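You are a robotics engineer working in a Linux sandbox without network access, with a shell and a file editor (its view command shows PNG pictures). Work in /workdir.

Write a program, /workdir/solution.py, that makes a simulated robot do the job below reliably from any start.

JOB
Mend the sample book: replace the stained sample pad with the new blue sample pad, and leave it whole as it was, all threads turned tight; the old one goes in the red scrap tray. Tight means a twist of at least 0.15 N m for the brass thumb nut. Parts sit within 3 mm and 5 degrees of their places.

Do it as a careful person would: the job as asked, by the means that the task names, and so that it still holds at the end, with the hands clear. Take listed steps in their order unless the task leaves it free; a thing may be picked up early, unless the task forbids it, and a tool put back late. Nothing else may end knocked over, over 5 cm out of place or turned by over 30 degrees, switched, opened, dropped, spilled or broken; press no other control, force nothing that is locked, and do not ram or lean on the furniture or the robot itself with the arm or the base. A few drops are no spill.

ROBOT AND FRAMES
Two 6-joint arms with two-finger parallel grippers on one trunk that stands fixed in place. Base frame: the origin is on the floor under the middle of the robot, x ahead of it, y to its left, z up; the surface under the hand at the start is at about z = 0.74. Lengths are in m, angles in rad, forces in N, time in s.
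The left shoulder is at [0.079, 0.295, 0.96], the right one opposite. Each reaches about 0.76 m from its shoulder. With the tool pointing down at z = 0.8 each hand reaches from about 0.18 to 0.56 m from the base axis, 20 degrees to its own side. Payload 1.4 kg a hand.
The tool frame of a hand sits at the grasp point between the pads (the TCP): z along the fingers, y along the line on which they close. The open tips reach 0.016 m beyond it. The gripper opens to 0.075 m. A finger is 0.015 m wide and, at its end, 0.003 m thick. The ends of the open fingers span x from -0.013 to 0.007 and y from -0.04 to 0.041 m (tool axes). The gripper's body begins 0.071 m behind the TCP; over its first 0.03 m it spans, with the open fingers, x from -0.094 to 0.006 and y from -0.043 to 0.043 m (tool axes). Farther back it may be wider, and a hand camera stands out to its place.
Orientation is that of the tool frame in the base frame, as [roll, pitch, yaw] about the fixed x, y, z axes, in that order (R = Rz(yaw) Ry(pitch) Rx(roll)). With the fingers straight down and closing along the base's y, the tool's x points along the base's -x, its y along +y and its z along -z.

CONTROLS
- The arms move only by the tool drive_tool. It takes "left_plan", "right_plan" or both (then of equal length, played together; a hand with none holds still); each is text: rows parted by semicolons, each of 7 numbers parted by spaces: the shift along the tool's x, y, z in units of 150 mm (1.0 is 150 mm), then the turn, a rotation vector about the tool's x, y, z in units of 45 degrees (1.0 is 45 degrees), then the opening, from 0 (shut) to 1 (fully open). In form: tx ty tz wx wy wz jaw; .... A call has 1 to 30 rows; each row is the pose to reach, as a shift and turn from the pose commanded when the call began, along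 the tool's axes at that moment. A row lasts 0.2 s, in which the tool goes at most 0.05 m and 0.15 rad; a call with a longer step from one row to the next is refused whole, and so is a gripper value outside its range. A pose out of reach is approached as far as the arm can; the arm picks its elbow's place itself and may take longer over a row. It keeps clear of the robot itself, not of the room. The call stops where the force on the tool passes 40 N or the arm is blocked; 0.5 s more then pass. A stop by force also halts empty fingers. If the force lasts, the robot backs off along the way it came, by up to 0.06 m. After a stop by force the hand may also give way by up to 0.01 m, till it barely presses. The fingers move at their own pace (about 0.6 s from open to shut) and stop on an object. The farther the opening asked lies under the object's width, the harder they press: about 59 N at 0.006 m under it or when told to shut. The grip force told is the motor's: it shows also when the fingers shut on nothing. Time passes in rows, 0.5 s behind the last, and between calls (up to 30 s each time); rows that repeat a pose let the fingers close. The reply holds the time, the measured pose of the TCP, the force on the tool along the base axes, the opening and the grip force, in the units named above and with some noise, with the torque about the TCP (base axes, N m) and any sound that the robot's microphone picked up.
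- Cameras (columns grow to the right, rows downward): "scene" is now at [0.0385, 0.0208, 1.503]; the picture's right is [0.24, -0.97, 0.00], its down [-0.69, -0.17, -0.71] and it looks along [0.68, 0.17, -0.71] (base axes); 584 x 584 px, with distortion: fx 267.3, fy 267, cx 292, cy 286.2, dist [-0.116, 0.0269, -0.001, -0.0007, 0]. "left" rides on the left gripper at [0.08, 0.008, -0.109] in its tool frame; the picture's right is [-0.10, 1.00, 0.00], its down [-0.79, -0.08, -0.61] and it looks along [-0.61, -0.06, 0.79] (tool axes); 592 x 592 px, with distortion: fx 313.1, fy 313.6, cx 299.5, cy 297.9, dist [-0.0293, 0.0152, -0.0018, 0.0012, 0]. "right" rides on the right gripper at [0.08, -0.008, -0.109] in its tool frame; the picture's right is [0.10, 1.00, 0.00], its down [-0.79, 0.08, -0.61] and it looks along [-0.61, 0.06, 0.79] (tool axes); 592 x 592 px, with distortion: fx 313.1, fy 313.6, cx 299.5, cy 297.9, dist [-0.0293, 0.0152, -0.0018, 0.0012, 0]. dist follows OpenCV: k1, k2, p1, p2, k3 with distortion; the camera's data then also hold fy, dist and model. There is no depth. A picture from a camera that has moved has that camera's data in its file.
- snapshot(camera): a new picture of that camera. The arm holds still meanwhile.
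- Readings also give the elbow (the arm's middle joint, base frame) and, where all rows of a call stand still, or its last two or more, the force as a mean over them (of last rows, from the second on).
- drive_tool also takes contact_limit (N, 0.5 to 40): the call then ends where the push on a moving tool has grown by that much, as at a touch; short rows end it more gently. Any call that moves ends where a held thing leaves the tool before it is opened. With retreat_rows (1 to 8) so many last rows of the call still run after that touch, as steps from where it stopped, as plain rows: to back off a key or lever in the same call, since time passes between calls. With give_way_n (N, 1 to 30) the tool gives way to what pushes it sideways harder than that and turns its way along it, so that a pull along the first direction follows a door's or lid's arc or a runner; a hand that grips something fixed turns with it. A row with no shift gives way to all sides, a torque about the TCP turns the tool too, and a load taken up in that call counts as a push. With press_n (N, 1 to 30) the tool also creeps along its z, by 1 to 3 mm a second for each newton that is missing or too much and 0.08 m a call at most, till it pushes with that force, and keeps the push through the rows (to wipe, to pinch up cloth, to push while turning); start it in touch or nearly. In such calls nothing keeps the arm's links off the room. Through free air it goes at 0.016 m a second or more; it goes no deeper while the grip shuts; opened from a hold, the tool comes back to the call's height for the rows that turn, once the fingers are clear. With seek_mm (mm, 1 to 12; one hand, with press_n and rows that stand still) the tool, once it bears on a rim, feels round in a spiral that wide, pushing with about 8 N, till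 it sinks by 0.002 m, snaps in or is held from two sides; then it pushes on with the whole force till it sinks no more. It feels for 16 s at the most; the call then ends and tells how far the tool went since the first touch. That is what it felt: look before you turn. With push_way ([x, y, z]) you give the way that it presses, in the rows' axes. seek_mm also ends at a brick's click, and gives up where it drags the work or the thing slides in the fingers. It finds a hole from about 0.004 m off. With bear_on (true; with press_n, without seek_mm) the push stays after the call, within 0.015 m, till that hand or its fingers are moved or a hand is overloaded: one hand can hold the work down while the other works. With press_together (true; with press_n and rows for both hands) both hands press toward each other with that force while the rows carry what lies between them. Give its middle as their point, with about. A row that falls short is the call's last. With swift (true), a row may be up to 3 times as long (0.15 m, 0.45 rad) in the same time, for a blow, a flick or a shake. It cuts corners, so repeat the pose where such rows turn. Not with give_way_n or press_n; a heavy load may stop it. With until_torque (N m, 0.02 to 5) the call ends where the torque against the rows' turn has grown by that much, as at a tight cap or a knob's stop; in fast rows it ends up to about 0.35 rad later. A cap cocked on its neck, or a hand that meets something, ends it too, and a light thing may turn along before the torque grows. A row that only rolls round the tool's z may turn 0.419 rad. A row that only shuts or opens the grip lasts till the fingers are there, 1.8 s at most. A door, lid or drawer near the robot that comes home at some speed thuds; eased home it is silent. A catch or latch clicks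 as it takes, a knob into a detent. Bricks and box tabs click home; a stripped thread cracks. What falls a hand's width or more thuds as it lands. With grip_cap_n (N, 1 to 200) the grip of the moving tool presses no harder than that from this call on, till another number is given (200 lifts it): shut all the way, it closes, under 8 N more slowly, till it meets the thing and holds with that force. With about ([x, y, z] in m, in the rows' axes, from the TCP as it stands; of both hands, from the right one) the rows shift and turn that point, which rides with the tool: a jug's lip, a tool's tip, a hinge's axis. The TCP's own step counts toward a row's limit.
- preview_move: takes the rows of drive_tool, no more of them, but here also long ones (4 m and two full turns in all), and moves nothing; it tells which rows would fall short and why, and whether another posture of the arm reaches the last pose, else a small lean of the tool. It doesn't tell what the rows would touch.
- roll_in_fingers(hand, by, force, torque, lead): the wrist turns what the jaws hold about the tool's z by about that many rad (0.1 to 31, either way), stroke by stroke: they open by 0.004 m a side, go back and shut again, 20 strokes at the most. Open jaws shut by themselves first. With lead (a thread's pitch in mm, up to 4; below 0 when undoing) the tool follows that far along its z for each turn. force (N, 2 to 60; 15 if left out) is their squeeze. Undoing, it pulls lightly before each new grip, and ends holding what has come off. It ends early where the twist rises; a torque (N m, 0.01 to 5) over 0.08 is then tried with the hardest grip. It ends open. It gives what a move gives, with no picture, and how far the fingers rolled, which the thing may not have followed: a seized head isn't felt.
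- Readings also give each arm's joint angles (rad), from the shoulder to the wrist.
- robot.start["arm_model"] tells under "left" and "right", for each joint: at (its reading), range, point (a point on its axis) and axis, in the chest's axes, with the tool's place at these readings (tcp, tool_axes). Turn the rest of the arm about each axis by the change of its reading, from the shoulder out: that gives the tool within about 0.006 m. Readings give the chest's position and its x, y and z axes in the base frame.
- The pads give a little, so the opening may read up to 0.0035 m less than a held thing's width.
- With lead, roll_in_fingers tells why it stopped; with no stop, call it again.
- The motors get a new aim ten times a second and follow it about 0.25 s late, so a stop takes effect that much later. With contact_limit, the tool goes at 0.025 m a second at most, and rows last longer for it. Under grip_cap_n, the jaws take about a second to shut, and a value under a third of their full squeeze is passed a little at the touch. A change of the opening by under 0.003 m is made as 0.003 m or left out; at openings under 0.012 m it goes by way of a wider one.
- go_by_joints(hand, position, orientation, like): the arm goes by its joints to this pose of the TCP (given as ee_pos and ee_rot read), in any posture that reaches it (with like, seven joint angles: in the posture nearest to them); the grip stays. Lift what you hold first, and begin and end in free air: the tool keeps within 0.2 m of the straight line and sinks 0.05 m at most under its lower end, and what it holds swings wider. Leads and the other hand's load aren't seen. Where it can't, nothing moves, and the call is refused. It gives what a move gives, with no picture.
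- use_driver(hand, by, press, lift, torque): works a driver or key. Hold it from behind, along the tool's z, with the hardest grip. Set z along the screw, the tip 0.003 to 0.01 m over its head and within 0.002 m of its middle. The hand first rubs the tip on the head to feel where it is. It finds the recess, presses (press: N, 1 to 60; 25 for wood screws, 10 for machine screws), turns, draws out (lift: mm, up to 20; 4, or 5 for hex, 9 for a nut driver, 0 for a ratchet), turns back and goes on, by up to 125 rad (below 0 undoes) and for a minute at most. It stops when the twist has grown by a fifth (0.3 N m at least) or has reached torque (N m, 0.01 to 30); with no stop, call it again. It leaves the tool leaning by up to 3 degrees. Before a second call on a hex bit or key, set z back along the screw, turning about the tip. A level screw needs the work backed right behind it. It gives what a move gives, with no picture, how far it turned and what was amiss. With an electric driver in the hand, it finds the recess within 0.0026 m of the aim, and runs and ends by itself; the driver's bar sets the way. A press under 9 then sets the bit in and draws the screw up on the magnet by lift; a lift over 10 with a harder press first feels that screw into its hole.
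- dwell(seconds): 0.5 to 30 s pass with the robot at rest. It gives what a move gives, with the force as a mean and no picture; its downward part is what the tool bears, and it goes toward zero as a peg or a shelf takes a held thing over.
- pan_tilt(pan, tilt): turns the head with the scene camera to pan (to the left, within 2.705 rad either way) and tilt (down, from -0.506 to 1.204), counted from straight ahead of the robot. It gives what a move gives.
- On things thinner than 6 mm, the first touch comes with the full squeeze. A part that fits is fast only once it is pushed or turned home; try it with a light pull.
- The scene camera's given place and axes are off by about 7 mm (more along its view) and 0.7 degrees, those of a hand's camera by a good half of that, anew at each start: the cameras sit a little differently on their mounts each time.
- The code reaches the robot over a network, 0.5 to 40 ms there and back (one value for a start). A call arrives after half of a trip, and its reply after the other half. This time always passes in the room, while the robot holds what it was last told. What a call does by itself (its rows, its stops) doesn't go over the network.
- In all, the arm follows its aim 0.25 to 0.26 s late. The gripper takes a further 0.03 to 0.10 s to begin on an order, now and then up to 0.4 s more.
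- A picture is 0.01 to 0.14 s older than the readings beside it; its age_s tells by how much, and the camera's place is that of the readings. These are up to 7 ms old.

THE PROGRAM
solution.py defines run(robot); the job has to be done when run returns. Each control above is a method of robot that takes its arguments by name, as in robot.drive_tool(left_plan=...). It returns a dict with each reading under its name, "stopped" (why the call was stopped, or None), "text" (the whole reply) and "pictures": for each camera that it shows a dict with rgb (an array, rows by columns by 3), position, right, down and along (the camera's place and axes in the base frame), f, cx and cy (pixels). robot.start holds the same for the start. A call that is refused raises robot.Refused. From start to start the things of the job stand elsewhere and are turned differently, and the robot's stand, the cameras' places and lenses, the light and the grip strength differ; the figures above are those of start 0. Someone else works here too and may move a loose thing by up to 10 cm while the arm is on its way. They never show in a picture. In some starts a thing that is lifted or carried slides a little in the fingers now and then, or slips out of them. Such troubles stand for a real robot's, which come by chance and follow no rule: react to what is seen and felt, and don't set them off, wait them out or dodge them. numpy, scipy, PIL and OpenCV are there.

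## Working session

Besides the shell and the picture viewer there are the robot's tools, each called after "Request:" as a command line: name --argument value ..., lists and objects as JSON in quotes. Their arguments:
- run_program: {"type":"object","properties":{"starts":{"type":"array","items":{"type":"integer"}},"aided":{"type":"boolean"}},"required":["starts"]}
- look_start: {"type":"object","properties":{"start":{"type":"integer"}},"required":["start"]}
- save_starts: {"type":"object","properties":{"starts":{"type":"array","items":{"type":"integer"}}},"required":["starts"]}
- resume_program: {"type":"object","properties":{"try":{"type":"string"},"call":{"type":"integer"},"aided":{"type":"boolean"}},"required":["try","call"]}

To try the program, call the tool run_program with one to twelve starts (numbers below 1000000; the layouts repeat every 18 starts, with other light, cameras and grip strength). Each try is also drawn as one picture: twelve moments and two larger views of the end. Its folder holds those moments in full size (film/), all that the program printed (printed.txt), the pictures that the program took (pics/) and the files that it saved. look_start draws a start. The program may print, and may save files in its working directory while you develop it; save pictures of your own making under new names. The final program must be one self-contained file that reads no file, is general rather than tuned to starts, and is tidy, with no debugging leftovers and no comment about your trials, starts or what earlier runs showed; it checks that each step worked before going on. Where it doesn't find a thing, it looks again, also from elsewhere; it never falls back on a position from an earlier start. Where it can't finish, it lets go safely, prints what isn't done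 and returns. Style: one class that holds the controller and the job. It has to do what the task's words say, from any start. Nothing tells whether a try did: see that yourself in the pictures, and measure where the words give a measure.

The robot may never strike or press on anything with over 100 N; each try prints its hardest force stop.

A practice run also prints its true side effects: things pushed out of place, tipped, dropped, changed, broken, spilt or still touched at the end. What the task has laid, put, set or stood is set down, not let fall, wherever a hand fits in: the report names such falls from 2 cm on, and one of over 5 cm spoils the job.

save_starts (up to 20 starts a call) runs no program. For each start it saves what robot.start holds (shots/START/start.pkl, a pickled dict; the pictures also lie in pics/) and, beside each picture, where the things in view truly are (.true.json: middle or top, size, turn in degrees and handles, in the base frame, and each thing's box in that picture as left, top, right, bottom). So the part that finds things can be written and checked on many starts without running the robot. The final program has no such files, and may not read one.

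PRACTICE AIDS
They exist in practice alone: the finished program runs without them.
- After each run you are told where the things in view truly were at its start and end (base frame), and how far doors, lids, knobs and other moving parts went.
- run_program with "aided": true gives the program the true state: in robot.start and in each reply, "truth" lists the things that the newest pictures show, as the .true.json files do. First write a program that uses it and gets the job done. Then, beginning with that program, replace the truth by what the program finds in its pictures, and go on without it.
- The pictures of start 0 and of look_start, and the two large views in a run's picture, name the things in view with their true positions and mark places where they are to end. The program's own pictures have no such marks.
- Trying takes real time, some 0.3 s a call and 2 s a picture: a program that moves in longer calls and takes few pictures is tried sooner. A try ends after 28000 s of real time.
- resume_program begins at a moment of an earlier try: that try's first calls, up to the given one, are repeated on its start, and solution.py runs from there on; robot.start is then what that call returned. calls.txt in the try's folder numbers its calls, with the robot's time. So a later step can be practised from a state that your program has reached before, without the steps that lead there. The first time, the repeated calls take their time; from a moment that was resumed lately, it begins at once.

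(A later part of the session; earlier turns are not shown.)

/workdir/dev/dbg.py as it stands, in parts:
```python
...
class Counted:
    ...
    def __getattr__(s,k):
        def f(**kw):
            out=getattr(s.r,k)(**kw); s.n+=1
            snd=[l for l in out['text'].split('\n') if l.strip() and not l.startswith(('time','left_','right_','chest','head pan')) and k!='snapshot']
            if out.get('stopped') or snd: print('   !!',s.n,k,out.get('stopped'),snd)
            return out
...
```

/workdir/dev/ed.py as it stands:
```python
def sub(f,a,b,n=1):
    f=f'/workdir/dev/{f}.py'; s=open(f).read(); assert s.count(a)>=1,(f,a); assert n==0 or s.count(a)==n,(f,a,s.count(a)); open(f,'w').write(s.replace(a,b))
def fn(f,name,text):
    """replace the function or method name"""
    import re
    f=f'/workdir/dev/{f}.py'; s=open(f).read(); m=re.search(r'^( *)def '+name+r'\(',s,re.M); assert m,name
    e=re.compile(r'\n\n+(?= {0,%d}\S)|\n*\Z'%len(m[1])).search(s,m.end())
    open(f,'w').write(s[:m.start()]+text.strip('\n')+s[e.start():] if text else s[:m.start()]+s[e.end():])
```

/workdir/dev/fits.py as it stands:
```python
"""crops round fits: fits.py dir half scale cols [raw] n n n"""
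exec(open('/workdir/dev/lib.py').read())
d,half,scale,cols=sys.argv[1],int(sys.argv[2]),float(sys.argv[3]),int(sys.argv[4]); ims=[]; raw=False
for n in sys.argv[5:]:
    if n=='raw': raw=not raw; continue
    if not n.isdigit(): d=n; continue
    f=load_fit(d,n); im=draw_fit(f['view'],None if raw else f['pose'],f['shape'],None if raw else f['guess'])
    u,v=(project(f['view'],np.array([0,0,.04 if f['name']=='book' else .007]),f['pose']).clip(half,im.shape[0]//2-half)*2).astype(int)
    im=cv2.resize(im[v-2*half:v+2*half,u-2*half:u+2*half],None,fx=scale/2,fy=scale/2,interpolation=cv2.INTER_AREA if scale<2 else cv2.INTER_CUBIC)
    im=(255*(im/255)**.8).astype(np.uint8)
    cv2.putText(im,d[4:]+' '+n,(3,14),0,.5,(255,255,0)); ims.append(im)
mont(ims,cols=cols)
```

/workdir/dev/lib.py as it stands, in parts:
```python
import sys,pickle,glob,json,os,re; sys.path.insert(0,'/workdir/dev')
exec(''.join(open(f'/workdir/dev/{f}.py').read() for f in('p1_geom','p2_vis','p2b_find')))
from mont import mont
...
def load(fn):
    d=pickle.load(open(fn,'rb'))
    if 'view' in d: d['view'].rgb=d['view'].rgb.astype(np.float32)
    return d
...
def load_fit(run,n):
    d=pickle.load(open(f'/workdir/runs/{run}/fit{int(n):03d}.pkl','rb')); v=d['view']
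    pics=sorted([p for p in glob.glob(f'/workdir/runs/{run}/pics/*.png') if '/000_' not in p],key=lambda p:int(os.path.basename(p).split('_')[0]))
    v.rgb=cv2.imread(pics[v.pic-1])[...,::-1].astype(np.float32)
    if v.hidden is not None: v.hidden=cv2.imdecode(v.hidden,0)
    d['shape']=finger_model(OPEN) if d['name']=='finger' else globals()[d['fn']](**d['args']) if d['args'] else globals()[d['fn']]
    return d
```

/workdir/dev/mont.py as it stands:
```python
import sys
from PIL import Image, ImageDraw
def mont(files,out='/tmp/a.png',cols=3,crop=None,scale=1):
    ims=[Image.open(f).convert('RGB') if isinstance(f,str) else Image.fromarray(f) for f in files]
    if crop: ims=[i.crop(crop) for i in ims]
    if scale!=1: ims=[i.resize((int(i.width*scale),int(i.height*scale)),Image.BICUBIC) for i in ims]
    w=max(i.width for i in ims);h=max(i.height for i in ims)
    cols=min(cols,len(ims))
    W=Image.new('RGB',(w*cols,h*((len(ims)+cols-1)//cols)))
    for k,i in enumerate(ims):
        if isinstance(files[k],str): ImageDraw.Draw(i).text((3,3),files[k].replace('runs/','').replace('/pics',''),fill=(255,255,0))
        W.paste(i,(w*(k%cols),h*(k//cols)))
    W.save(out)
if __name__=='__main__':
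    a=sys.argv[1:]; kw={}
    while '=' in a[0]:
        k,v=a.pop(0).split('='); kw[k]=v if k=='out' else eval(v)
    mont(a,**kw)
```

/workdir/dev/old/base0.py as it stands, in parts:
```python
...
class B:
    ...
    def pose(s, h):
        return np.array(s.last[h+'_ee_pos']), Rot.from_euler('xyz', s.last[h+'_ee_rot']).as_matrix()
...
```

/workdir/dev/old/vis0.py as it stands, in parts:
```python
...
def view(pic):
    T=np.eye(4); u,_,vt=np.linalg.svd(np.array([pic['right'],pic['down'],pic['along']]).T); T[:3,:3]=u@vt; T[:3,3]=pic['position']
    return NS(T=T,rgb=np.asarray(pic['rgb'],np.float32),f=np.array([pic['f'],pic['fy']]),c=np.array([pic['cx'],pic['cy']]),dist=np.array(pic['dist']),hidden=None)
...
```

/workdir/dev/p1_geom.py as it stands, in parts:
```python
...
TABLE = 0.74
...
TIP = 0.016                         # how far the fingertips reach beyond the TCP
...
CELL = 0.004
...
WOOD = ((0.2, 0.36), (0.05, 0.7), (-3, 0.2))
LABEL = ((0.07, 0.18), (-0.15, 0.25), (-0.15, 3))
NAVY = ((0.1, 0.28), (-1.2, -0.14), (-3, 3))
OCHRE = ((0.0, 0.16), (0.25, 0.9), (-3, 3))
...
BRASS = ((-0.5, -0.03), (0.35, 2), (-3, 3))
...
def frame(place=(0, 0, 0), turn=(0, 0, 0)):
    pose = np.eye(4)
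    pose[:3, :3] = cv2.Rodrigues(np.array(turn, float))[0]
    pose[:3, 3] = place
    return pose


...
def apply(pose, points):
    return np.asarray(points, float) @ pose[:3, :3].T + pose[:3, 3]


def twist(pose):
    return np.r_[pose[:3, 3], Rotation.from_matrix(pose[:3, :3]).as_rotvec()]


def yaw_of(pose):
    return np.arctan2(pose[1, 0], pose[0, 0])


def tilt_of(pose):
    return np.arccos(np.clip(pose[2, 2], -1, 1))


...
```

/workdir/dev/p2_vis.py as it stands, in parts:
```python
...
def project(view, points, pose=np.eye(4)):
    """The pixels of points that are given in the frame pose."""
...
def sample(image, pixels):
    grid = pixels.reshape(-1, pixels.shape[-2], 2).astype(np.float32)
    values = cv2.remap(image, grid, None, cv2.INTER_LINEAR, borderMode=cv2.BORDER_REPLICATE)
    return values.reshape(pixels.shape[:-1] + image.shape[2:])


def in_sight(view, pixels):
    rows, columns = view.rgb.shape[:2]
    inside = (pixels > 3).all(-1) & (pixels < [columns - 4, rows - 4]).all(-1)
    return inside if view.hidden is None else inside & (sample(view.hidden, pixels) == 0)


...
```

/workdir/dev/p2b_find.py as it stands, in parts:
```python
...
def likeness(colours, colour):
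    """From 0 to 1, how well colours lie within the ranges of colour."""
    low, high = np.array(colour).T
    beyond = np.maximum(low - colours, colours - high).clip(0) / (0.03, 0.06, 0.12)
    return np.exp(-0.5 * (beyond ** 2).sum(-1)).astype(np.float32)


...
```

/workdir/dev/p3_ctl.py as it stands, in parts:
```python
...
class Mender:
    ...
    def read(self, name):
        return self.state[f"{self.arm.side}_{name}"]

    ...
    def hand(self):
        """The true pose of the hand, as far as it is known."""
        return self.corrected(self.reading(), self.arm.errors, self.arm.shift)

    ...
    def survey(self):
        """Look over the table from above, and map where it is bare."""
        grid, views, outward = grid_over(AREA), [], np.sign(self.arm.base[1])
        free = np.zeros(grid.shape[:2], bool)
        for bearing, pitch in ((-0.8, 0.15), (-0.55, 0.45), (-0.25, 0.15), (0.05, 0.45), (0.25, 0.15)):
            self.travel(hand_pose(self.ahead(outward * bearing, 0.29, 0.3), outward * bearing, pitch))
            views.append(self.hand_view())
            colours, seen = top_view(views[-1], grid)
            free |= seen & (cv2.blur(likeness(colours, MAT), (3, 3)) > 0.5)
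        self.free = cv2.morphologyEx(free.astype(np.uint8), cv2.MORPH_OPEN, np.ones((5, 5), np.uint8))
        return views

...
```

View /tmp/a.png

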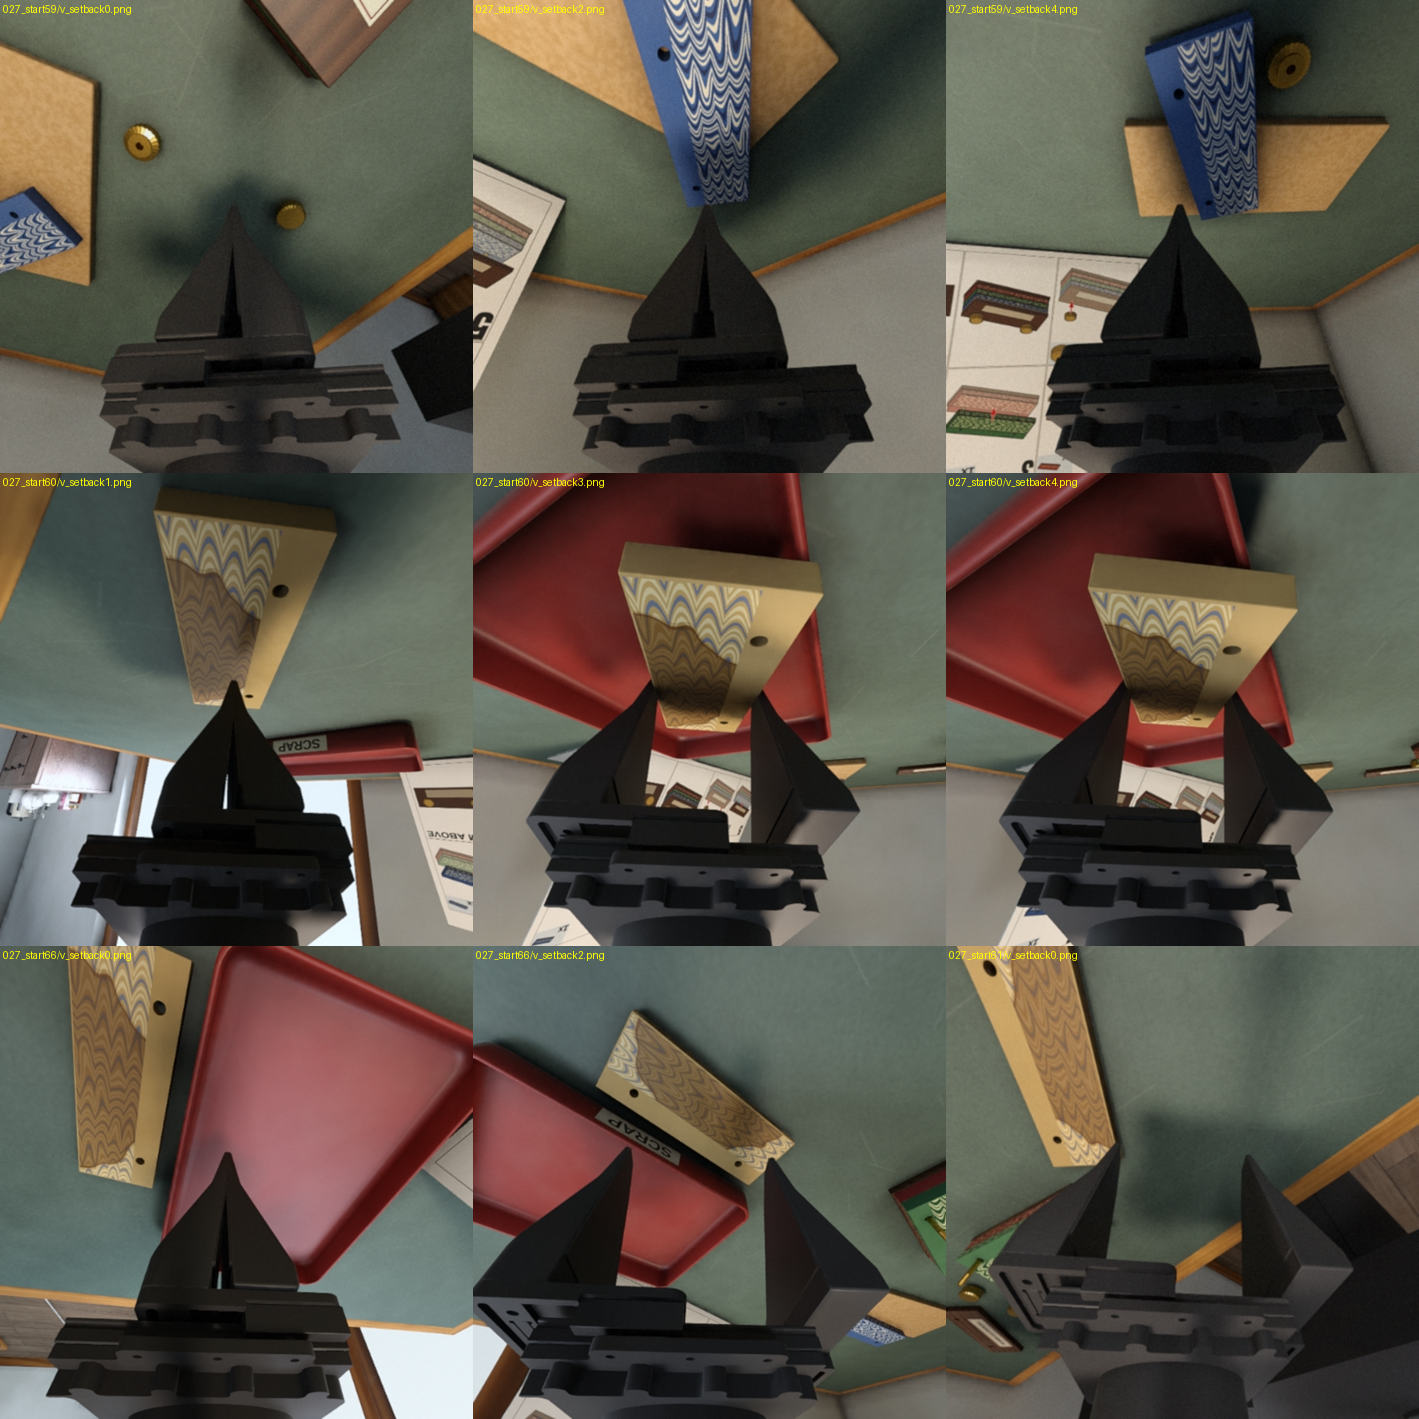

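```bash
cd /workdir; cat > /tmp/sl.py <<'E'
exec(open('/workdir/dev/lib.py').read())
for run in sorted(glob.glob('runs/027_*')):
    out=[]
    for f in sorted(glob.glob(run+'/fit*.pkl')):
        d=pickle.load(open(f,'rb'))
        D=np.sqrt(np.diag(d['doubt']))
        if abs(D[0]-.003)<1e-9 or abs(D[0]-.002)<1e-9:
            t=twist(inv(d['guess'])@d['pose']); L=inv(d['view'].hand)@d['pose']
            tip=apply(inv(L),(0,0,TIP))
            out.append(f"{f[-7:-4]}{d['name'][0]}[{t[0]*1e3:.1f},{t[2]*1e3:.1f},{np.degrees(t[4]):.0f}|{tip[2]*1e3:.1f}]")
    print(run[-2:],' '.join(out))
E
python3 /tmp/sl.py; for r in 54 56 61 62 65 67; do grep "rock\|CHECKPOINT put_on" runs/027_start$r/log.txt | sed 's/   rock//; s/CHECKPOINT put_on//' | tr '\n' ' '; echo; done
```

```text
54 049n[0.3,-0.0,0|9.1] 077n[-1.1,-0.1,0|7.3] 086c[0.5,-0.6,-0|0.7] 095p[0.1,0.2,0|3.9] 132p[-0.7,-0.3,0|2.1] 133p[0.1,-0.1,-0|2.2] 209b[0.9,-0.0,-0|3.2] 227b[0.0,0.1,-0|3.1] 228b[0.2,-0.0,-0|3.2] 240c[0.2,0.2,0|1.8] 241c[-0.0,-0.1,0|1.8] 251n[0.0,-0.1,-0|3.0] 252n[0.1,-0.1,0|3.0] 278n[0.2,-0.1,0|3.6] 279n[0.3,-0.0,0|3.7]
55 048n[0.5,-0.0,0|5.0] 070n[0.1,-0.1,0|5.7] 079c[0.1,-0.1,-0|0.2] 088p[-0.2,0.0,0|4.7]
56 049n[0.4,-0.0,0|6.6] 075n[0.4,-0.1,0|7.1] 084c[-0.5,0.5,-0|0.0] 093p[0.4,0.3,-0|4.4] 130p[-0.3,0.1,0|3.2] 131p[-0.7,0.2,-0|3.0] 164b[-0.2,-0.0,0|3.8] 183b[0.7,0.3,-0|1.8] 184b[0.1,0.0,0|1.8] 196c[-1.2,0.5,0|1.8] 197c[-0.3,0.2,-0|1.6] 207n[0.2,-0.1,0|3.3] 208n[0.0,-0.0,0|3.4] 236n[-0.3,-0.1,0|3.3] 237n[0.3,-0.0,-0|3.4]
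57 044n[-0.2,-0.1,0|7.7] 070n[-0.7,-0.1,0|8.1] 079c[0.5,-0.3,0|-0.4] 088p[-0.0,0.0,0|5.2] 127p[-0.2,0.3,0|4.8] 128p[0.0,0.0,0|4.7] 182p[0.0,0.2,-0|4.5] 183p[0.1,0.0,0|4.5] 229b[-2.2,0.9,0|4.6] 247b[0.3,0.0,-0|2.9] 248b[-0.0,-0.2,0|3.1] 260c[0.1,0.6,-0|2.0] 261c[-0.2,0.0,-0|2.0] 278c[-0.1,0.1,0|1.8] 279c[-0.3,0.1,-0|1.8] 290n[0.5,-0.0,-0|3.4] 291n[-0.1,-0.1,0|3.5] 320n[0.5,-0.1,0|4.1] 321n[-0.1,0.0,-0|4.1]
58 043n[-0.1,-0.1,0|8.6] 073n[-1.2,-0.1,0|5.1] 082c[0.0,0.4,-0|-0.4] 112p[0.3,-0.1,0|3.9] 199p[0.5,0.8,-0|6.3] 200p[0.6,0.1,-0|6.1] 246p[-0.5,0.0,0|6.7] 247p[0.7,0.3,-0|6.3]
59 042n[-0.0,-0.0,-0|5.5] 068n[-0.2,-0.0,-0|6.8] 090c[-0.3,0.1,-1|-0.6] 099p[0.9,-5.9,-2|9.7] 138p[0.5,0.1,-0|3.1] 139p[0.8,0.4,0|2.6] 169b[-0.2,0.1,-0|5.4] 225b[0.0,-0.3,0|4.5]
60 042n[-0.7,-0.1,0|6.4] 068n[0.1,-0.1,0|4.3] 077c[-0.1,0.0,-0|1.5] 086p[-0.5,-0.1,0|4.1] 123p[-5.0,-0.6,-4|6.9] 166p[0.1,0.4,0|6.3] 167p[-0.3,0.3,1|6.2]
61 042n[-0.8,-0.1,0|8.7] 067n[-0.7,-0.1,0|7.7] 076c[-0.2,0.1,-0|-0.8] 085p[-0.3,-0.4,-0|4.3] 138p[0.1,0.0,-0|2.6] 139p[-0.6,0.1,0|2.5] 167b[0.0,-0.0,0|2.5] 168b[0.1,0.1,0|2.4] 180c[-0.3,0.2,-0|1.8] 181c[-0.2,0.1,0|1.6] 191n[0.4,-0.1,0|4.0] 192n[-0.0,-0.0,0|4.1] 217n[0.4,-0.1,0|3.2] 218n[-0.1,-0.0,0|3.2]
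62 044n[0.8,0.0,0|7.9] 068n[0.9,0.0,0|7.2] 077c[0.6,0.1,-0|0.6] 086p[-0.4,1.5,-0|4.7] 125p[0.1,-0.3,0|1.8] 126p[-0.0,0.1,0|1.7] 198b[0.3,0.4,-0|3.7] 216b[0.0,0.1,-0|4.0] 217b[0.0,-0.0,-0|4.1] 229c[-0.0,0.1,0|1.6] 230c[-0.4,0.2,-0|1.3] 240n[0.4,-0.1,0|4.1] 241n[-0.5,-0.1,0|4.2] 267n[0.8,-0.1,0|4.4] 268n[0.5,0.1,-0|4.3]
65 049n[-0.9,-0.1,0|7.6] 080n[0.3,-0.1,0|7.1] 089c[-0.2,0.2,-0|0.4] 098p[-0.3,-0.0,0|4.0] 135p[1.2,0.2,0|3.3] 136p[-0.7,-0.4,-0|3.7] 169b[0.3,0.3,0|1.2] 170b[0.1,0.0,0|1.1] 182c[0.2,-0.0,0|1.4] 183c[0.0,0.1,0|1.4] 193n[0.1,0.0,-0|3.9] 194n[-0.0,-0.1,0|4.0] 219n[0.6,-0.0,-0|5.1] 220n[0.3,-0.0,-0|5.1]
66 039n[0.6,0.0,0|6.1] 065n[-1.0,-0.1,0|7.9] 073c[0.5,0.1,0|0.4] 082p[0.5,0.1,-0|3.1] 121p[0.3,0.2,0|2.3]
67 046n[-0.4,-0.1,-0|6.6] 075n[0.9,-0.1,0|7.8] 084c[-0.3,0.3,0|-0.1] 093p[-0.3,0.4,-0|4.1] 130p[0.3,0.0,0|1.8] 131p[-0.2,0.0,0|1.8] 162b[-1.1,0.1,0|6.1] 180b[0.4,0.3,0|2.2] 181b[-0.4,-2.0,3|4.1] 193c[-0.2,-0.1,1|0.4] 194c[1.0,0.1,0|0.3] 205n[-0.1,-0.1,0|2.7] 206n[0.0,-0.0,0|2.7] 232n[-0.3,-0.1,0|3.8] 233n[0.2,-0.0,0|3.9]
 blue pad 485 t777  26.0  19.3  12.9  5.1  1.7  1.2  cover 576 t928  13.5  7.9  5.1  3.6  0.4 
 blue pad 533 t823  28.1  24.4  20.9  17.1  14.2  11.6  8.9  5.2  1.6  1.1  cover 594 t941  14.2  8.7  6.0  3.1  1.0 
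 blue pad 536 t825  24.4  17.5  12.0  6.1  0.9  cover 568 t892  16.3  16.1  13.2  9.4  5.5  5.5  1.9  0.7 
 blue pad 500 t785  23.5  18.6  18.3  18.1  18.1  18.3  13.4  7.0  1.4  cover 578 t937  13.1  7.1  2.4  1.2 
 blue pad 539 t807  24.7  16.8  9.7  3.1  0.2  cover 566 t867  13.1  6.8  4.8  0.5 
 blue pad 525 t812  25.6  20.2  20.0  19.9  19.9  19.4  19.3  18.8  14.8  7.7  3.4  2.6  2.5  cover 586 t944  14.4  7.8  4.7  3.5  2.8  2.7 
```

```bash
cd /workdir; for r in 54 56 57 61 62 65 67; do echo $r; sed -n '/CHECKPOINT tighten/,$p' runs/027_start$r/log.txt | grep "wrench\|CHECKPOINT\|  open" | awk '/CHECK/{printf "\n  %s%s:",$2,$3} /wrench/{a=$2; l=l" "$3} /open/{if(l!=""){n=split(l,v," "); printf " [%s n%d %s %s %s]",a,n,v[n-2],v[n-1],v[n]}; l=""}'; echo; grep -c peck runs/027_start$r/log.txt; done
```

```text
54

  tighten1: [35.7 n11 0.060 0.039 -0.008] [38.3 n15 0.249 0.289 0.368]
  tighten0: [35.6 n12 0.091 0.042 0.049] [38.2 n12 0.226 0.268 0.258] [38.3 n1   0.390]
  tighten1: [38.6 n2  0.306 0.332]
  tighten0: [38.4 n1   0.359]
  return_book1112:
3
56

  tighten1: [35.6 n12 0.105 0.104 0.067] [38.2 n14 0.291 0.295 0.322]
  tighten0: [35.6 n12 0.069 0.078 0.078] [38.1 n13 0.162 0.231 0.329]
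  tighten1: [38.3 n1   0.401]
  tighten0: [38.3 n2  0.286 0.349]
  return_book1172:
2
57

  tighten1: [35.6 n12 0.075 0.124 0.059] [38.2 n12 0.208 0.259 0.306] [38.3 n1   0.498]
  tighten0: [35.6 n11 0.058 0.053 0.066] [38.2 n12 0.206 0.220 0.308] [38.3 n1   0.368]
  tighten1: [38.4 n1   0.316]
  tighten0: [38.4 n1   0.347]
  return_book1211:
3
61

  tighten1: [35.6 n11 0.075 0.103 0.078] [38.2 n13 0.177 0.302 0.336]
  tighten0: [35.7 n11 0.041 -0.002 0.048] [38.3 n13 0.256 0.292 0.391]
  tighten1: [38.3 n1   0.331]
  tighten0: [38.4 n1   0.335]
  return_book1086:
2
62

  tighten1: [35.6 n13 0.121 0.173 0.097] [38.1 n16 0.209 0.285 0.398]
  tighten0: [35.7 n11 0.078 0.083 0.043] [38.2 n11 0.206 0.202 0.347]
  tighten1: [38.2 n1   0.355]
  tighten0: [38.6 n3 0.174 0.278 0.394]
  return_book1131:
3
65

  tighten1: [35.7 n13 0.114 0.095 0.081] [38.1 n12 0.230 0.313 0.347]
  tighten0: [35.7 n11 0.066 0.009 0.038] [38.3 n11 0.098 0.186 0.254] [38.6 n2  0.228 0.352]
  tighten1: [38.3 n2  0.265 0.344]
  tighten0: [38.7 n1   0.379]
  return_book1114:
4
67

  tighten1: [35.7 n11 0.040 0.088 0.069] [38.3 n13 0.273 0.309 0.369]
  tighten0: [35.7 n11 0.068 0.058 0.034] [38.2 n14 0.224 0.281 0.326]
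  tighten1: [38.4 n1   0.402]
  tighten0: [38.4 n2  0.318 0.432]
  return_book1109:
2
```

```bash
cd /workdir/dev; python3 - <<'E'
from ed import *
fn('p2b_find','top_view','''
def tints(rgb, seen):
    """Pinkness, warmth and lightness, counted from those of the table."""
    colours = np.log(rgb + 6) @ np.array([[0.8, 0.58, 0], [-1.38, 0.22, 1], [0.58, -0.8, 0]], np.float32)
    table = np.array([-0.16, 0, 0])
    for width in (0.1, 0.07, 0.05, 0.04):
        near = colours[seen & (np.abs(colours[..., 0] - table[0]) < width)]
        table = np.median(near, 0) if len(near) else table
    return colours - table


def top_view(view, grid):
    """The picture laid on a level grid: its colours, and where they were seen."""
    pixels = project(view, grid)
    seen = in_sight(view, pixels) & (apply(inv(view.pose), grid)[..., 2] > 0.05)
    blurred = cv2.GaussianBlur(view.rgb, (0, 0), 0.3 * CELL * view.focus[0] / (view.pose[2, 3] - TABLE + 0.05))
    return tints(sample(blurred, pixels), seen), seen
''')
sub('dbg',"('time','left_','right_','chest','head pan')","('time','left_','right_','chest','head pan','left joints','right joints','stops so far','stopped in')")
E
cd ..; cat > /tmp/t.py <<'E'
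exec(open('/workdir/dev/lib.py').read())
ims=[]
for r,n,cols in [(55,0,[OCHRE]),(55,2,[OCHRE]),(60,1,[OCHRE]),(66,0,[OCHRE]),(59,2,[NAVY]),(59,4,[NAVY]),(59,0,[BRASS]),(59,4,[BRASS]),(57,1,[WOOD,LABEL]),(59,0,[WOOD,LABEL]),(55,2,[BRASS]),(58,4,[OCHRE])]:
    v=load(f'runs/027_start{r}/v_setback{n}.pkl')['view']
    c=tints(cv2.GaussianBlur(v.rgb,(0,0),2),v.hidden==0)
    l=np.max([likeness(c,k) for k in cols],0)*(v.hidden==0)
    im=(v.rgb*.35+l[...,None]*160).astype(np.uint8); ims.append(cv2.resize(im[:440],None,fx=.6,fy=.6,interpolation=cv2.INTER_AREA))
mont(ims,cols=4)
E
python3 /tmp/t.py; cp /tmp/a.png /tmp/b.png; grep -n "tray share" runs/027_start57/log.txt runs/027_start60/log.txt | cut -c1-110; python3 dev/fits.py 027_start58 296 0.75 3 174 201 248 027_start57 129 027_start60 168 027_start59 125
```

```text
runs/027_start57/log.txt:628:    fit114 tray share 0.41 n 21 at [ 598.7 -113.1  735.3] 65.1 moved [-0.7 -5.6 -
runs/027_start57/log.txt:629:    fit115 tray share 0.21 n 12 at [ 605.2 -103.8  737.6] 154.3 moved [-0.4 10.9 
runs/027_start57/log.txt:654:    fit129 tray share 0.30 n 8 at [ 591.5 -109.8  736.8] 62.6 moved [-0.   7.9  1
runs/027_start57/log.txt:707:    fit153 tray share 0.38 n 22 at [ 599.4 -115.5  734.2] 65.0 moved [-0.  -5.3 -
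runs/027_start57/log.txt:708:    fit154 tray share 0.74 n 40 at [ 590.8 -134.   734. ] 65.0 moved [-22.3  -1.7
runs/027_start57/log.txt:750:    fit184 tray share 0.89 n 18 at [ 586.9 -132.3  738.8] 64.7 moved [-0.   4.3  
runs/027_start57/log.txt:762:    fit185 tray share 0.40 n 24 at [ 601.2 -112.1  733.8] 64.9 moved [-0.7 -7.4 -
runs/027_start57/log.txt:763:    fit186 tray share 0.75 n 44 at [ 590.6 -134.3  734.3] 65.0 moved [-0.3 -4.2 -
runs/027_start60/log.txt:612:    fit112 tray share 0.71 n 45 at [640.6 -94.2 737.2] -93.9 moved [-4.4  6.1 -2.
runs/027_start60/log.txt:613:    fit113 tray share 0.71 n 45 at [640.4 -94.2 737.3] 86.1 moved [-11.5 -18.8  -
runs/027_start60/log.txt:676:    fit143 tray share 0.74 n 45 at [641.5 -94.5 737.2] 86.1 moved [ 3.9 -4.8 -2.8
runs/027_start60/log.txt:677:    fit144 tray share 0.60 n 37 at [645.1 -93.2 734.9] -93.8 moved [-1.4  4.5 -2.
runs/027_start60/log.txt:713:    fit168 tray share 0.00 n 0 at [641.5 -94.7 737.1] 86.2 moved [-0.2 -0.  -0.1]
```

View /tmp/b.png

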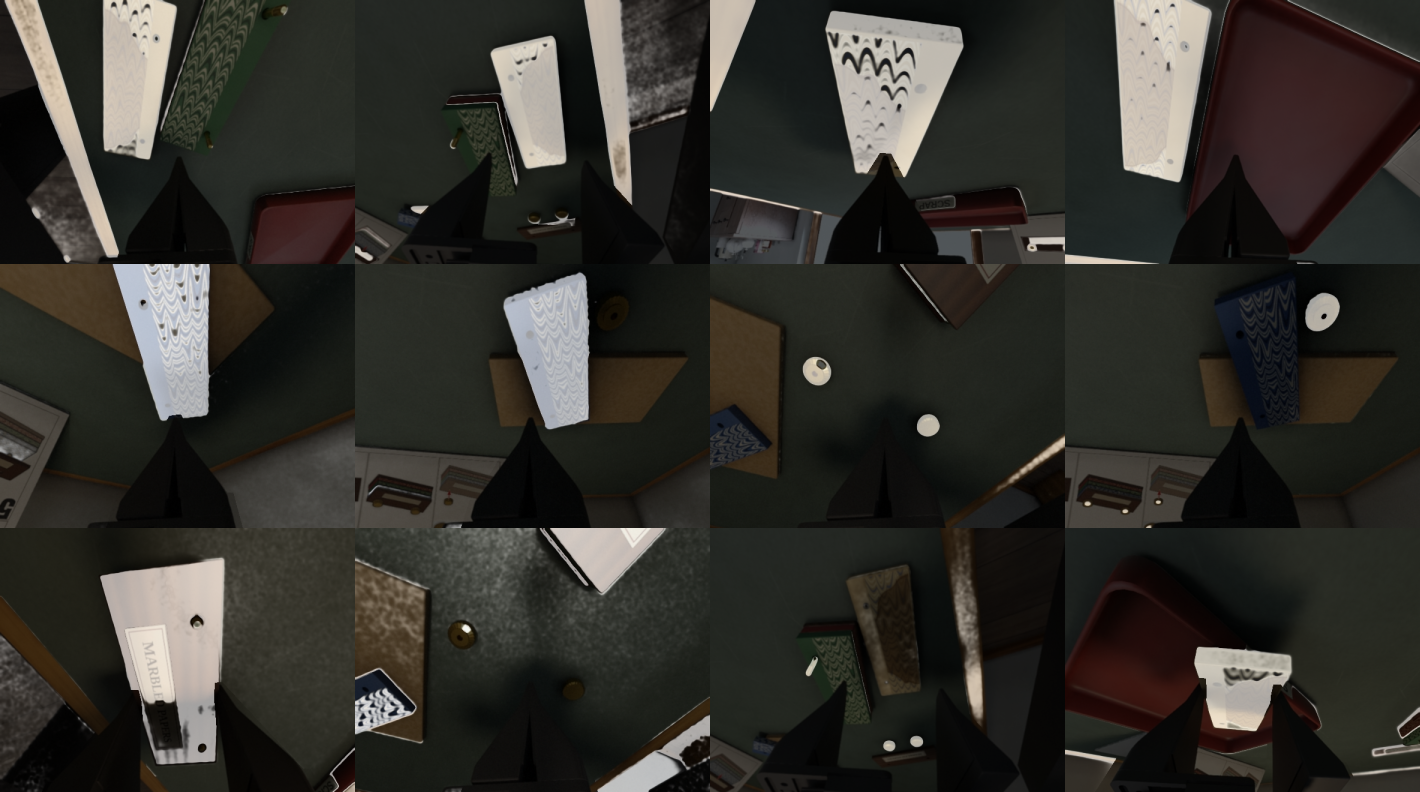

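View /tmp/a.png

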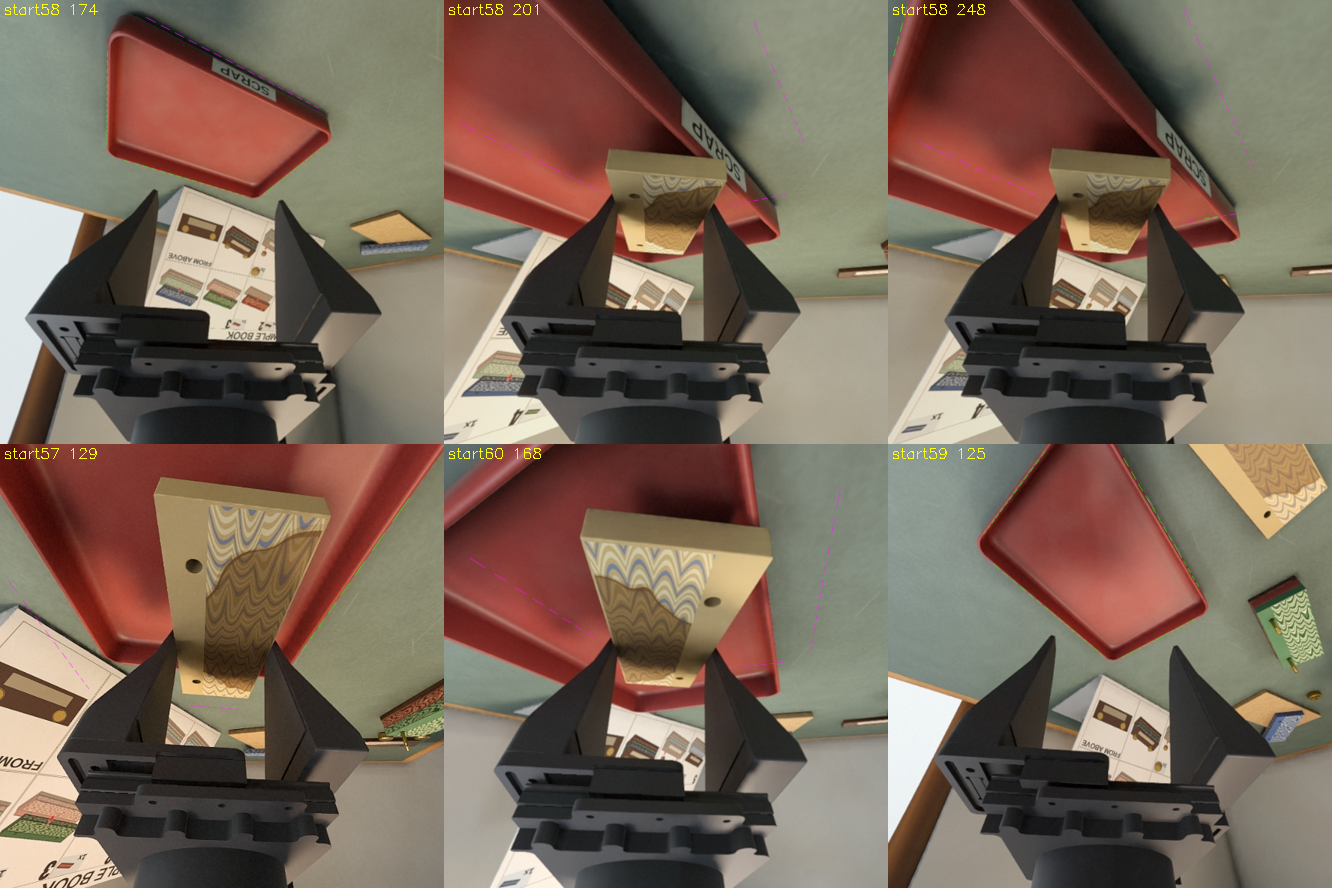

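```bash
cd /workdir; python3 - <<'E'
import numpy as np
np.set_printoptions(precision=3,suppress=True,linewidth=220)
for r,ns in ((58,(508,509,510,543,545,546,548)),(60,(495,496,498,499)),(57,(481,482))):
    L=np.loadtxt(f'runs/027_start{r}/lag.txt')
    for l in L:
        if l[0] in ns: print(r,int(l[0]),l[1:7],l[7:13],l[13:16],l[19:])
import pickle
s=pickle.load(open('runs/027_start58/ck_480.pkl','rb'))
print(s['simple']['right'])
E
grep -n "^51[0-1] \|^ *51[01]\b" runs/027_start58/calls.txt | cut -c1-1800
```

```text
58 508 [-0.645  0.429  2.173  0.11  -1.152  0.854] [-0.649  0.442  2.176  0.119 -1.158  0.858] [ 0.9  0.3 -3. ] [ 0.649  0.443  0.     2.175  0.119  1.159 -0.857]
58 510 [-0.492  1.319  0.435  0.818 -1.367  0.404] [-0.496  1.292  0.437  0.795 -1.368  0.409] [-14.4  -7.    0.4] [ 0.497  1.29   0.     0.44   0.792  1.367 -0.408]
58 543 [-0.465  1.287  0.499  0.784 -1.355  0.42 ] [-0.466  1.256  0.536  0.738 -1.356  0.422] [-12.6  -4.9   1.7] [ 0.466  1.258  0.     0.531  0.742  1.354 -0.422]
60 496 [-0.264  1.314  0.445  0.896 -1.205  0.631] [-0.268  1.313  0.419  0.91  -1.214  0.622] [ 9.5  3.  -0.2] [ 0.267  1.321  0.     0.403  0.918  1.213 -0.623]
57 482 [-0.344  1.288  0.488  1.13  -1.32   0.782] [-0.345  1.33   0.456  1.169 -1.316  0.789] [3.3 1.5 0.2] [ 0.346  1.328  0.     0.461  1.166  1.318 -0.789]
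namespace(side='right', points=array([[ 0.06 , -0.3  ,  0.919],
       [ 0.073, -0.285,  0.96 ],
       [ 0.145, -0.206,  1.201],
       [ 0.316, -0.02 ,  1.197],
       [ 0.343,  0.01 ,  1.123],
       [ 0.316, -0.019,  1.087]]), axes=array([[-0.   , -0.   , -1.   ],
       [-0.738,  0.674,  0.   ],
       [-0.738,  0.674,  0.   ],
       [-0.738,  0.674,  0.   ],
       [ 0.674,  0.738,  0.009],
       [-0.   , -0.012,  1.   ]]), at=array([-0.83 ,  0.417,  1.412,  1.304, -1.563, -0.827]), tool=array([[-1.   , -0.003,  0.   ,  0.272],
       [-0.003,  1.   ,  0.012, -0.018],
       [-0.   ,  0.012, -1.   ,  0.957],
       [ 0.   ,  0.   ,  0.   ,  1.   ]]), limits=array([[-3.019,  2.583],
       [-1.536,  2.059],
       [ 0.035,  3.054],
       [-1.536,  1.536],
       [-3.107, -0.035],
       [-2.059,  2.059]]), wrist=array([-0.044,  0.   , -0.166]), base=array([ 0.06, -0.3 ,  0.96]), out=np.float64(0.020032224040280683), upper=np.float64(0.2639756996391903), fore=np.float64(0.2522330271792336), link=np.float64(0.07395755645277728), zero=array([ 0.   ,  0.   ,  0.24 , -0.24 , -1.571, -0.   ]), errors=array([0., 0., 0., 0., 0., 0.]), shift=array([0., 0., 0.]), sent=array([[-0.995,  0.1  , -0.   ,  0.299],
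       [ 0.1  ,  0.995, -0.   , -0.324],
       [ 0.   , -0.   , -1.   ,  0.94 ],
       [ 0.   ,  0.   ,  0.   ,  1.   ]]), aim=array([[-0.995,  0.1  ,  0.   ,  0.299],
       [ 0.1  ,  0.995, -0.   , -0.324],
       [-0.   ,  0.   , -1.   ,  0.94 ],
       [ 0.   ,  0.   ,  0.   ,  1.   ]]), jaw=0.075, push=0.0, mount=array([[ 0.098, -0.786, -0.611,  0.081],
       [ 0.995,  0.075,  0.063, -0.004],
       [-0.004, -0.614,  0.789, -0.109],
       [ 0.   ,  0.   ,  0.   ,  1.   ]]), calibrated=False)
510:510 795.9 s drive_tool
511:511 796.0 s snapshot
```

View /workdir/runs/027_start58/film.png

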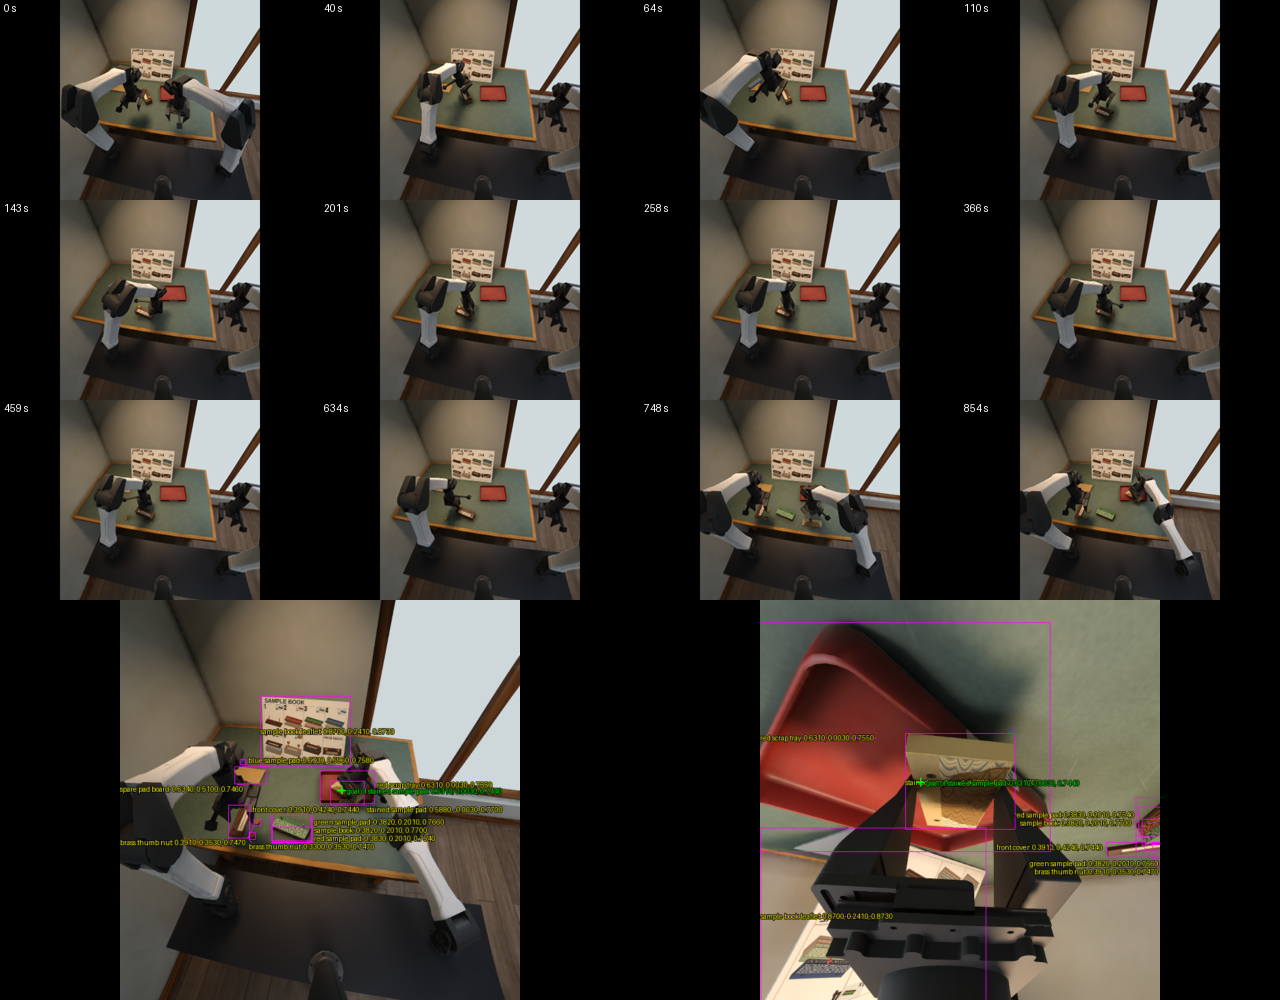

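```bash
cd /workdir; cat > /tmp/t.py <<'E'
exec(open('/workdir/dev/lib.py').read())
for r,n,f in [(58,2,200),(58,3,247),(58,4,247),(60,3,167),(60,4,167),(57,0,128)]:
    d=load(f'runs/027_start{r}/v_setback{n}.pkl'); v=d['view']; F=load_fit(f'027_start{r}',f); L=inv(F['view'].hand)@F['pose']
    P=v.hand@L@frame((0,0,.006))
    t=[t for t in d['truth'] if t['name'].startswith('stained')][0]
    tr=[t for t in d['truth'] if 'tray' in t['name']][0]
    print(r,n,'read',d['read'][:3,3],'hand',v.hand[:3,3],'est',P[:3,3],round(np.degrees(yaw_of(P))),round(np.degrees(tilt_of(P))),'true',t['centre'],t['yaw'],t['tilt'],tr['centre'],tr['size'],tr['yaw'])
E
python3 /tmp/t.py; for r in 54 56 57 61 62 65 67; do sed -n '/set_down scrap/,/find scrap/p' runs/027_start$r/log.txt | grep "fit\|open" | tail -3| cut -c1-125; done
```

```text
    fit133 pale share 0.67 n 24 at [ 558.  -142.1  782.5] -86.4 moved [ 0.1 -0.  -0.1] [-0.  -0.1 -0. ]
    fit134 tray share 0.91 n 22 at [ 556.9 -142.5  735.2] 93.5 moved [ 0.   1.9 -0. ] [ 0.  -0.3  0.2]
   open t767 [ 557.7 -141.9  758.7] e [-1.   0.6  1.2] 0.1 Fz 0.5 Tz 0.0 o 0.075 0.1   stain [558, -142, 750] -87 0 | sampl [
    fit131 pale share 0.69 n 24 at [ 535.6 -153.6  784. ] 102.5 moved [-0.7 -0.1  0.2] [ 0.  -0.3 -0.1]
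    fit132 tray share 0.93 n 20 at [ 535.7 -154.2  739.7] 102.6 moved [-0.  -0.2  0.9] [0.  0.3 0. ]
   open t813 [ 536.1 -153.6  762.9] e [ 0.3  1.  -0.4] 0.0 Fz -2.2 Tz -0.03 o 0.0749 0.1   stain [533, -150, 750] 103 0 | sam
    fit183 pale share 0.89 n 43 at [ 552.4 -149.9  784.8] -114.8 moved [0.1 0.1 0. ] [ 0.   0.  -0.1]
    fit184 tray share 0.89 n 18 at [ 586.9 -132.3  738.8] 64.7 moved [-0.   4.3  4.7] [-0.1  0.6 -0.4]
   open t828 [ 552.2 -145.   764.1] e [-0.3  0.3  0.7] 0.2 Fz -0.4 Tz 0.01 o 0.075 0.0   stain [549, -148, 750] -116 0 | samp
    fit139 pale share 0.71 n 25 at [ 534.3 -184.1  781.3] 64.3 moved [-0.6 -0.1  0.1] [-0.   0.1 -0. ]
    fit140 tray share 0.93 n 20 at [ 533.8 -182.8  738.3] 64.6 moved [-0.   2.4  2.5] [0.  0.7 0.1]
   open t816 [ 534.  -184.8  761.9] e [-1.7 -0.4  1.6] 0.1 Fz -1.5 Tz 0.03 o 0.075 0.0   stain [534, -183, 750] 65 0 | sampl 
    fit126 pale share 0.90 n 32 at [ 580.2 -202.3  783.2] -62.5 moved [-0.  -0.   0.1] [-0.   0.1  0. ]
    fit127 tray share 0.96 n 23 at [ 591.4 -195.8  736.3] 118.0 moved [ 0.   0.5 -1.8] [ 0.  -0.1  0.2]
   open t775 [ 580.3 -202.5  761.2] e [0.5 0.1 0.6] -0.1 Fz 0.1 Tz -0.02 o 0.075 0.1   stain [578, -203, 750] -62 0 | sampl [
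    fit136 pale share 0.81 n 27 at [483.6 -59.  783.2] 96.2 moved [-0.7  0.  -0.4] [-0.  -0.3 -0. ]
    fit137 tray share 0.94 n 23 at [484.7 -58.6 737.8] 95.7 moved [-0.   0.9  0.2] [0.  0.1 0. ]
   open t796 [485.7 -59.2 762.6] e [-0.   0.   1.5] 0.3 Fz -0.7 Tz -0.02 o 0.075 0.1   stain [485, -60, 750] 96 0 | sampl [38
    fit131 pale share 0.82 n 29 at [ 589.3 -178.7  774.7] 114.2 moved [-0.2  0.   0. ] [0.  0.1 0. ]
    fit132 tray share 0.95 n 14 at [ 617.2 -152.   739. ] 113.9 moved [-0.  -4.   1.4] [-0.1  0.  -0.1]
   open t801 [ 593.5 -179.8  760.6] e [-2.2 -0.   1.2] 0.1 Fz 1.2 Tz -0.02 o 0.0748 0.1   stain [586, -178, 750] 115 0 | sampTraceback (most recent call last):
  File "/tmp/t.py", line 7, in <module>
    print(r,n,'read',d['read'][:3,3],'hand',v.hand[:3,3],'est',P[:3,3],round(np.degrees(yaw_of(P))),round(np.degrees(tilt_of(P))),'true',t['centre'],t['yaw'],t['tilt'],tr['centre'],tr['size'],tr['yaw'])
                                                                                                                                                                        ~~^^^^^^^^^^
KeyError: 'centre'
```

```bash
cd /workdir; sed -i "s/,tr\['centre'\],tr\['size'\],tr\['yaw'\]/,tr if n==3 else ''/" /tmp/t.py; python3 /tmp/t.py; grep -A3 "set_down scrap" runs/027_start58/log.txt | cut -c1-900 | head -8
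```

```text
58 2 read [0.608 0.015 0.834] hand [0.61  0.007 0.821] est [0.634 0.04  0.809] -125 3 true [0.606, 0.024, 0.772] -125.0 3 
58 3 read [ 0.613 -0.001  0.827] hand [ 0.615 -0.009  0.814] est [0.638 0.023 0.801] -126 2 true [0.616, 0.01, 0.772] -126.0 3 {'name': 'scrap tray', 'top': [0.631, 0.003, 0.744], 'size': [0.234, 0.164], 'yaw': -81.0}
58 4 read [ 0.576 -0.019  0.799] hand [ 0.577 -0.028  0.79 ] est [0.597 0.003 0.771] -125 9 true [0.585, -0.004, 0.771] -126.0 9 
60 3 read [ 0.639 -0.106  0.82 ] hand [ 0.642 -0.109  0.811] est [ 0.642 -0.108  0.798] 56 1 true [0.611, -0.114, 0.769] 56.0 5 {'name': 'red scrap tray', 'centre': [0.638, -0.092, 0.755], 'size': [0.24, 0.17, 0.03], 'yaw': -93.0, 'tilt': 0, 'foot_top_z': [0.74, 0.77]}
60 4 read [ 0.615 -0.111  0.787] hand [ 0.617 -0.114  0.78 ] est [ 0.616 -0.114  0.766] 56 7 true [0.602, -0.118, 0.767] 57.0 11 
57 0 read [ 0.567 -0.105  0.785] hand [ 0.565 -0.102  0.789] est [ 0.564 -0.103  0.775] -114 3 true [0.578, -0.099, 0.794] -115.0 1 
 > set_down scrap tray 509
   !! 510 drive_tool None ["right joints allow a turn about the tool's z of: [0.175, -1.571]"]
    fit200 pale share 0.82 n 38 at [633.8  40.1 803.1] -125.5 moved [ 0.6 -0.1  0.1] [-0.1 -0.3  0. ]
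    fit201 tray share 0.00 n 0 at [632.1   4.3 736.5] -81.0 moved [-0.2  0.5  0.4] [ 0.   0.  -0.1]
--
 > set_down scrap tray 542
   !! 543 drive_tool None ["right joints allow a turn about the tool's z of: [0.349, -1.571]"]
    fit247 pale share 0.81 n 37 at [638.6  23.  795.2] -126.0 moved [ 0.7 -0.1  0.3] [-0.  -0.2  0. ]
```

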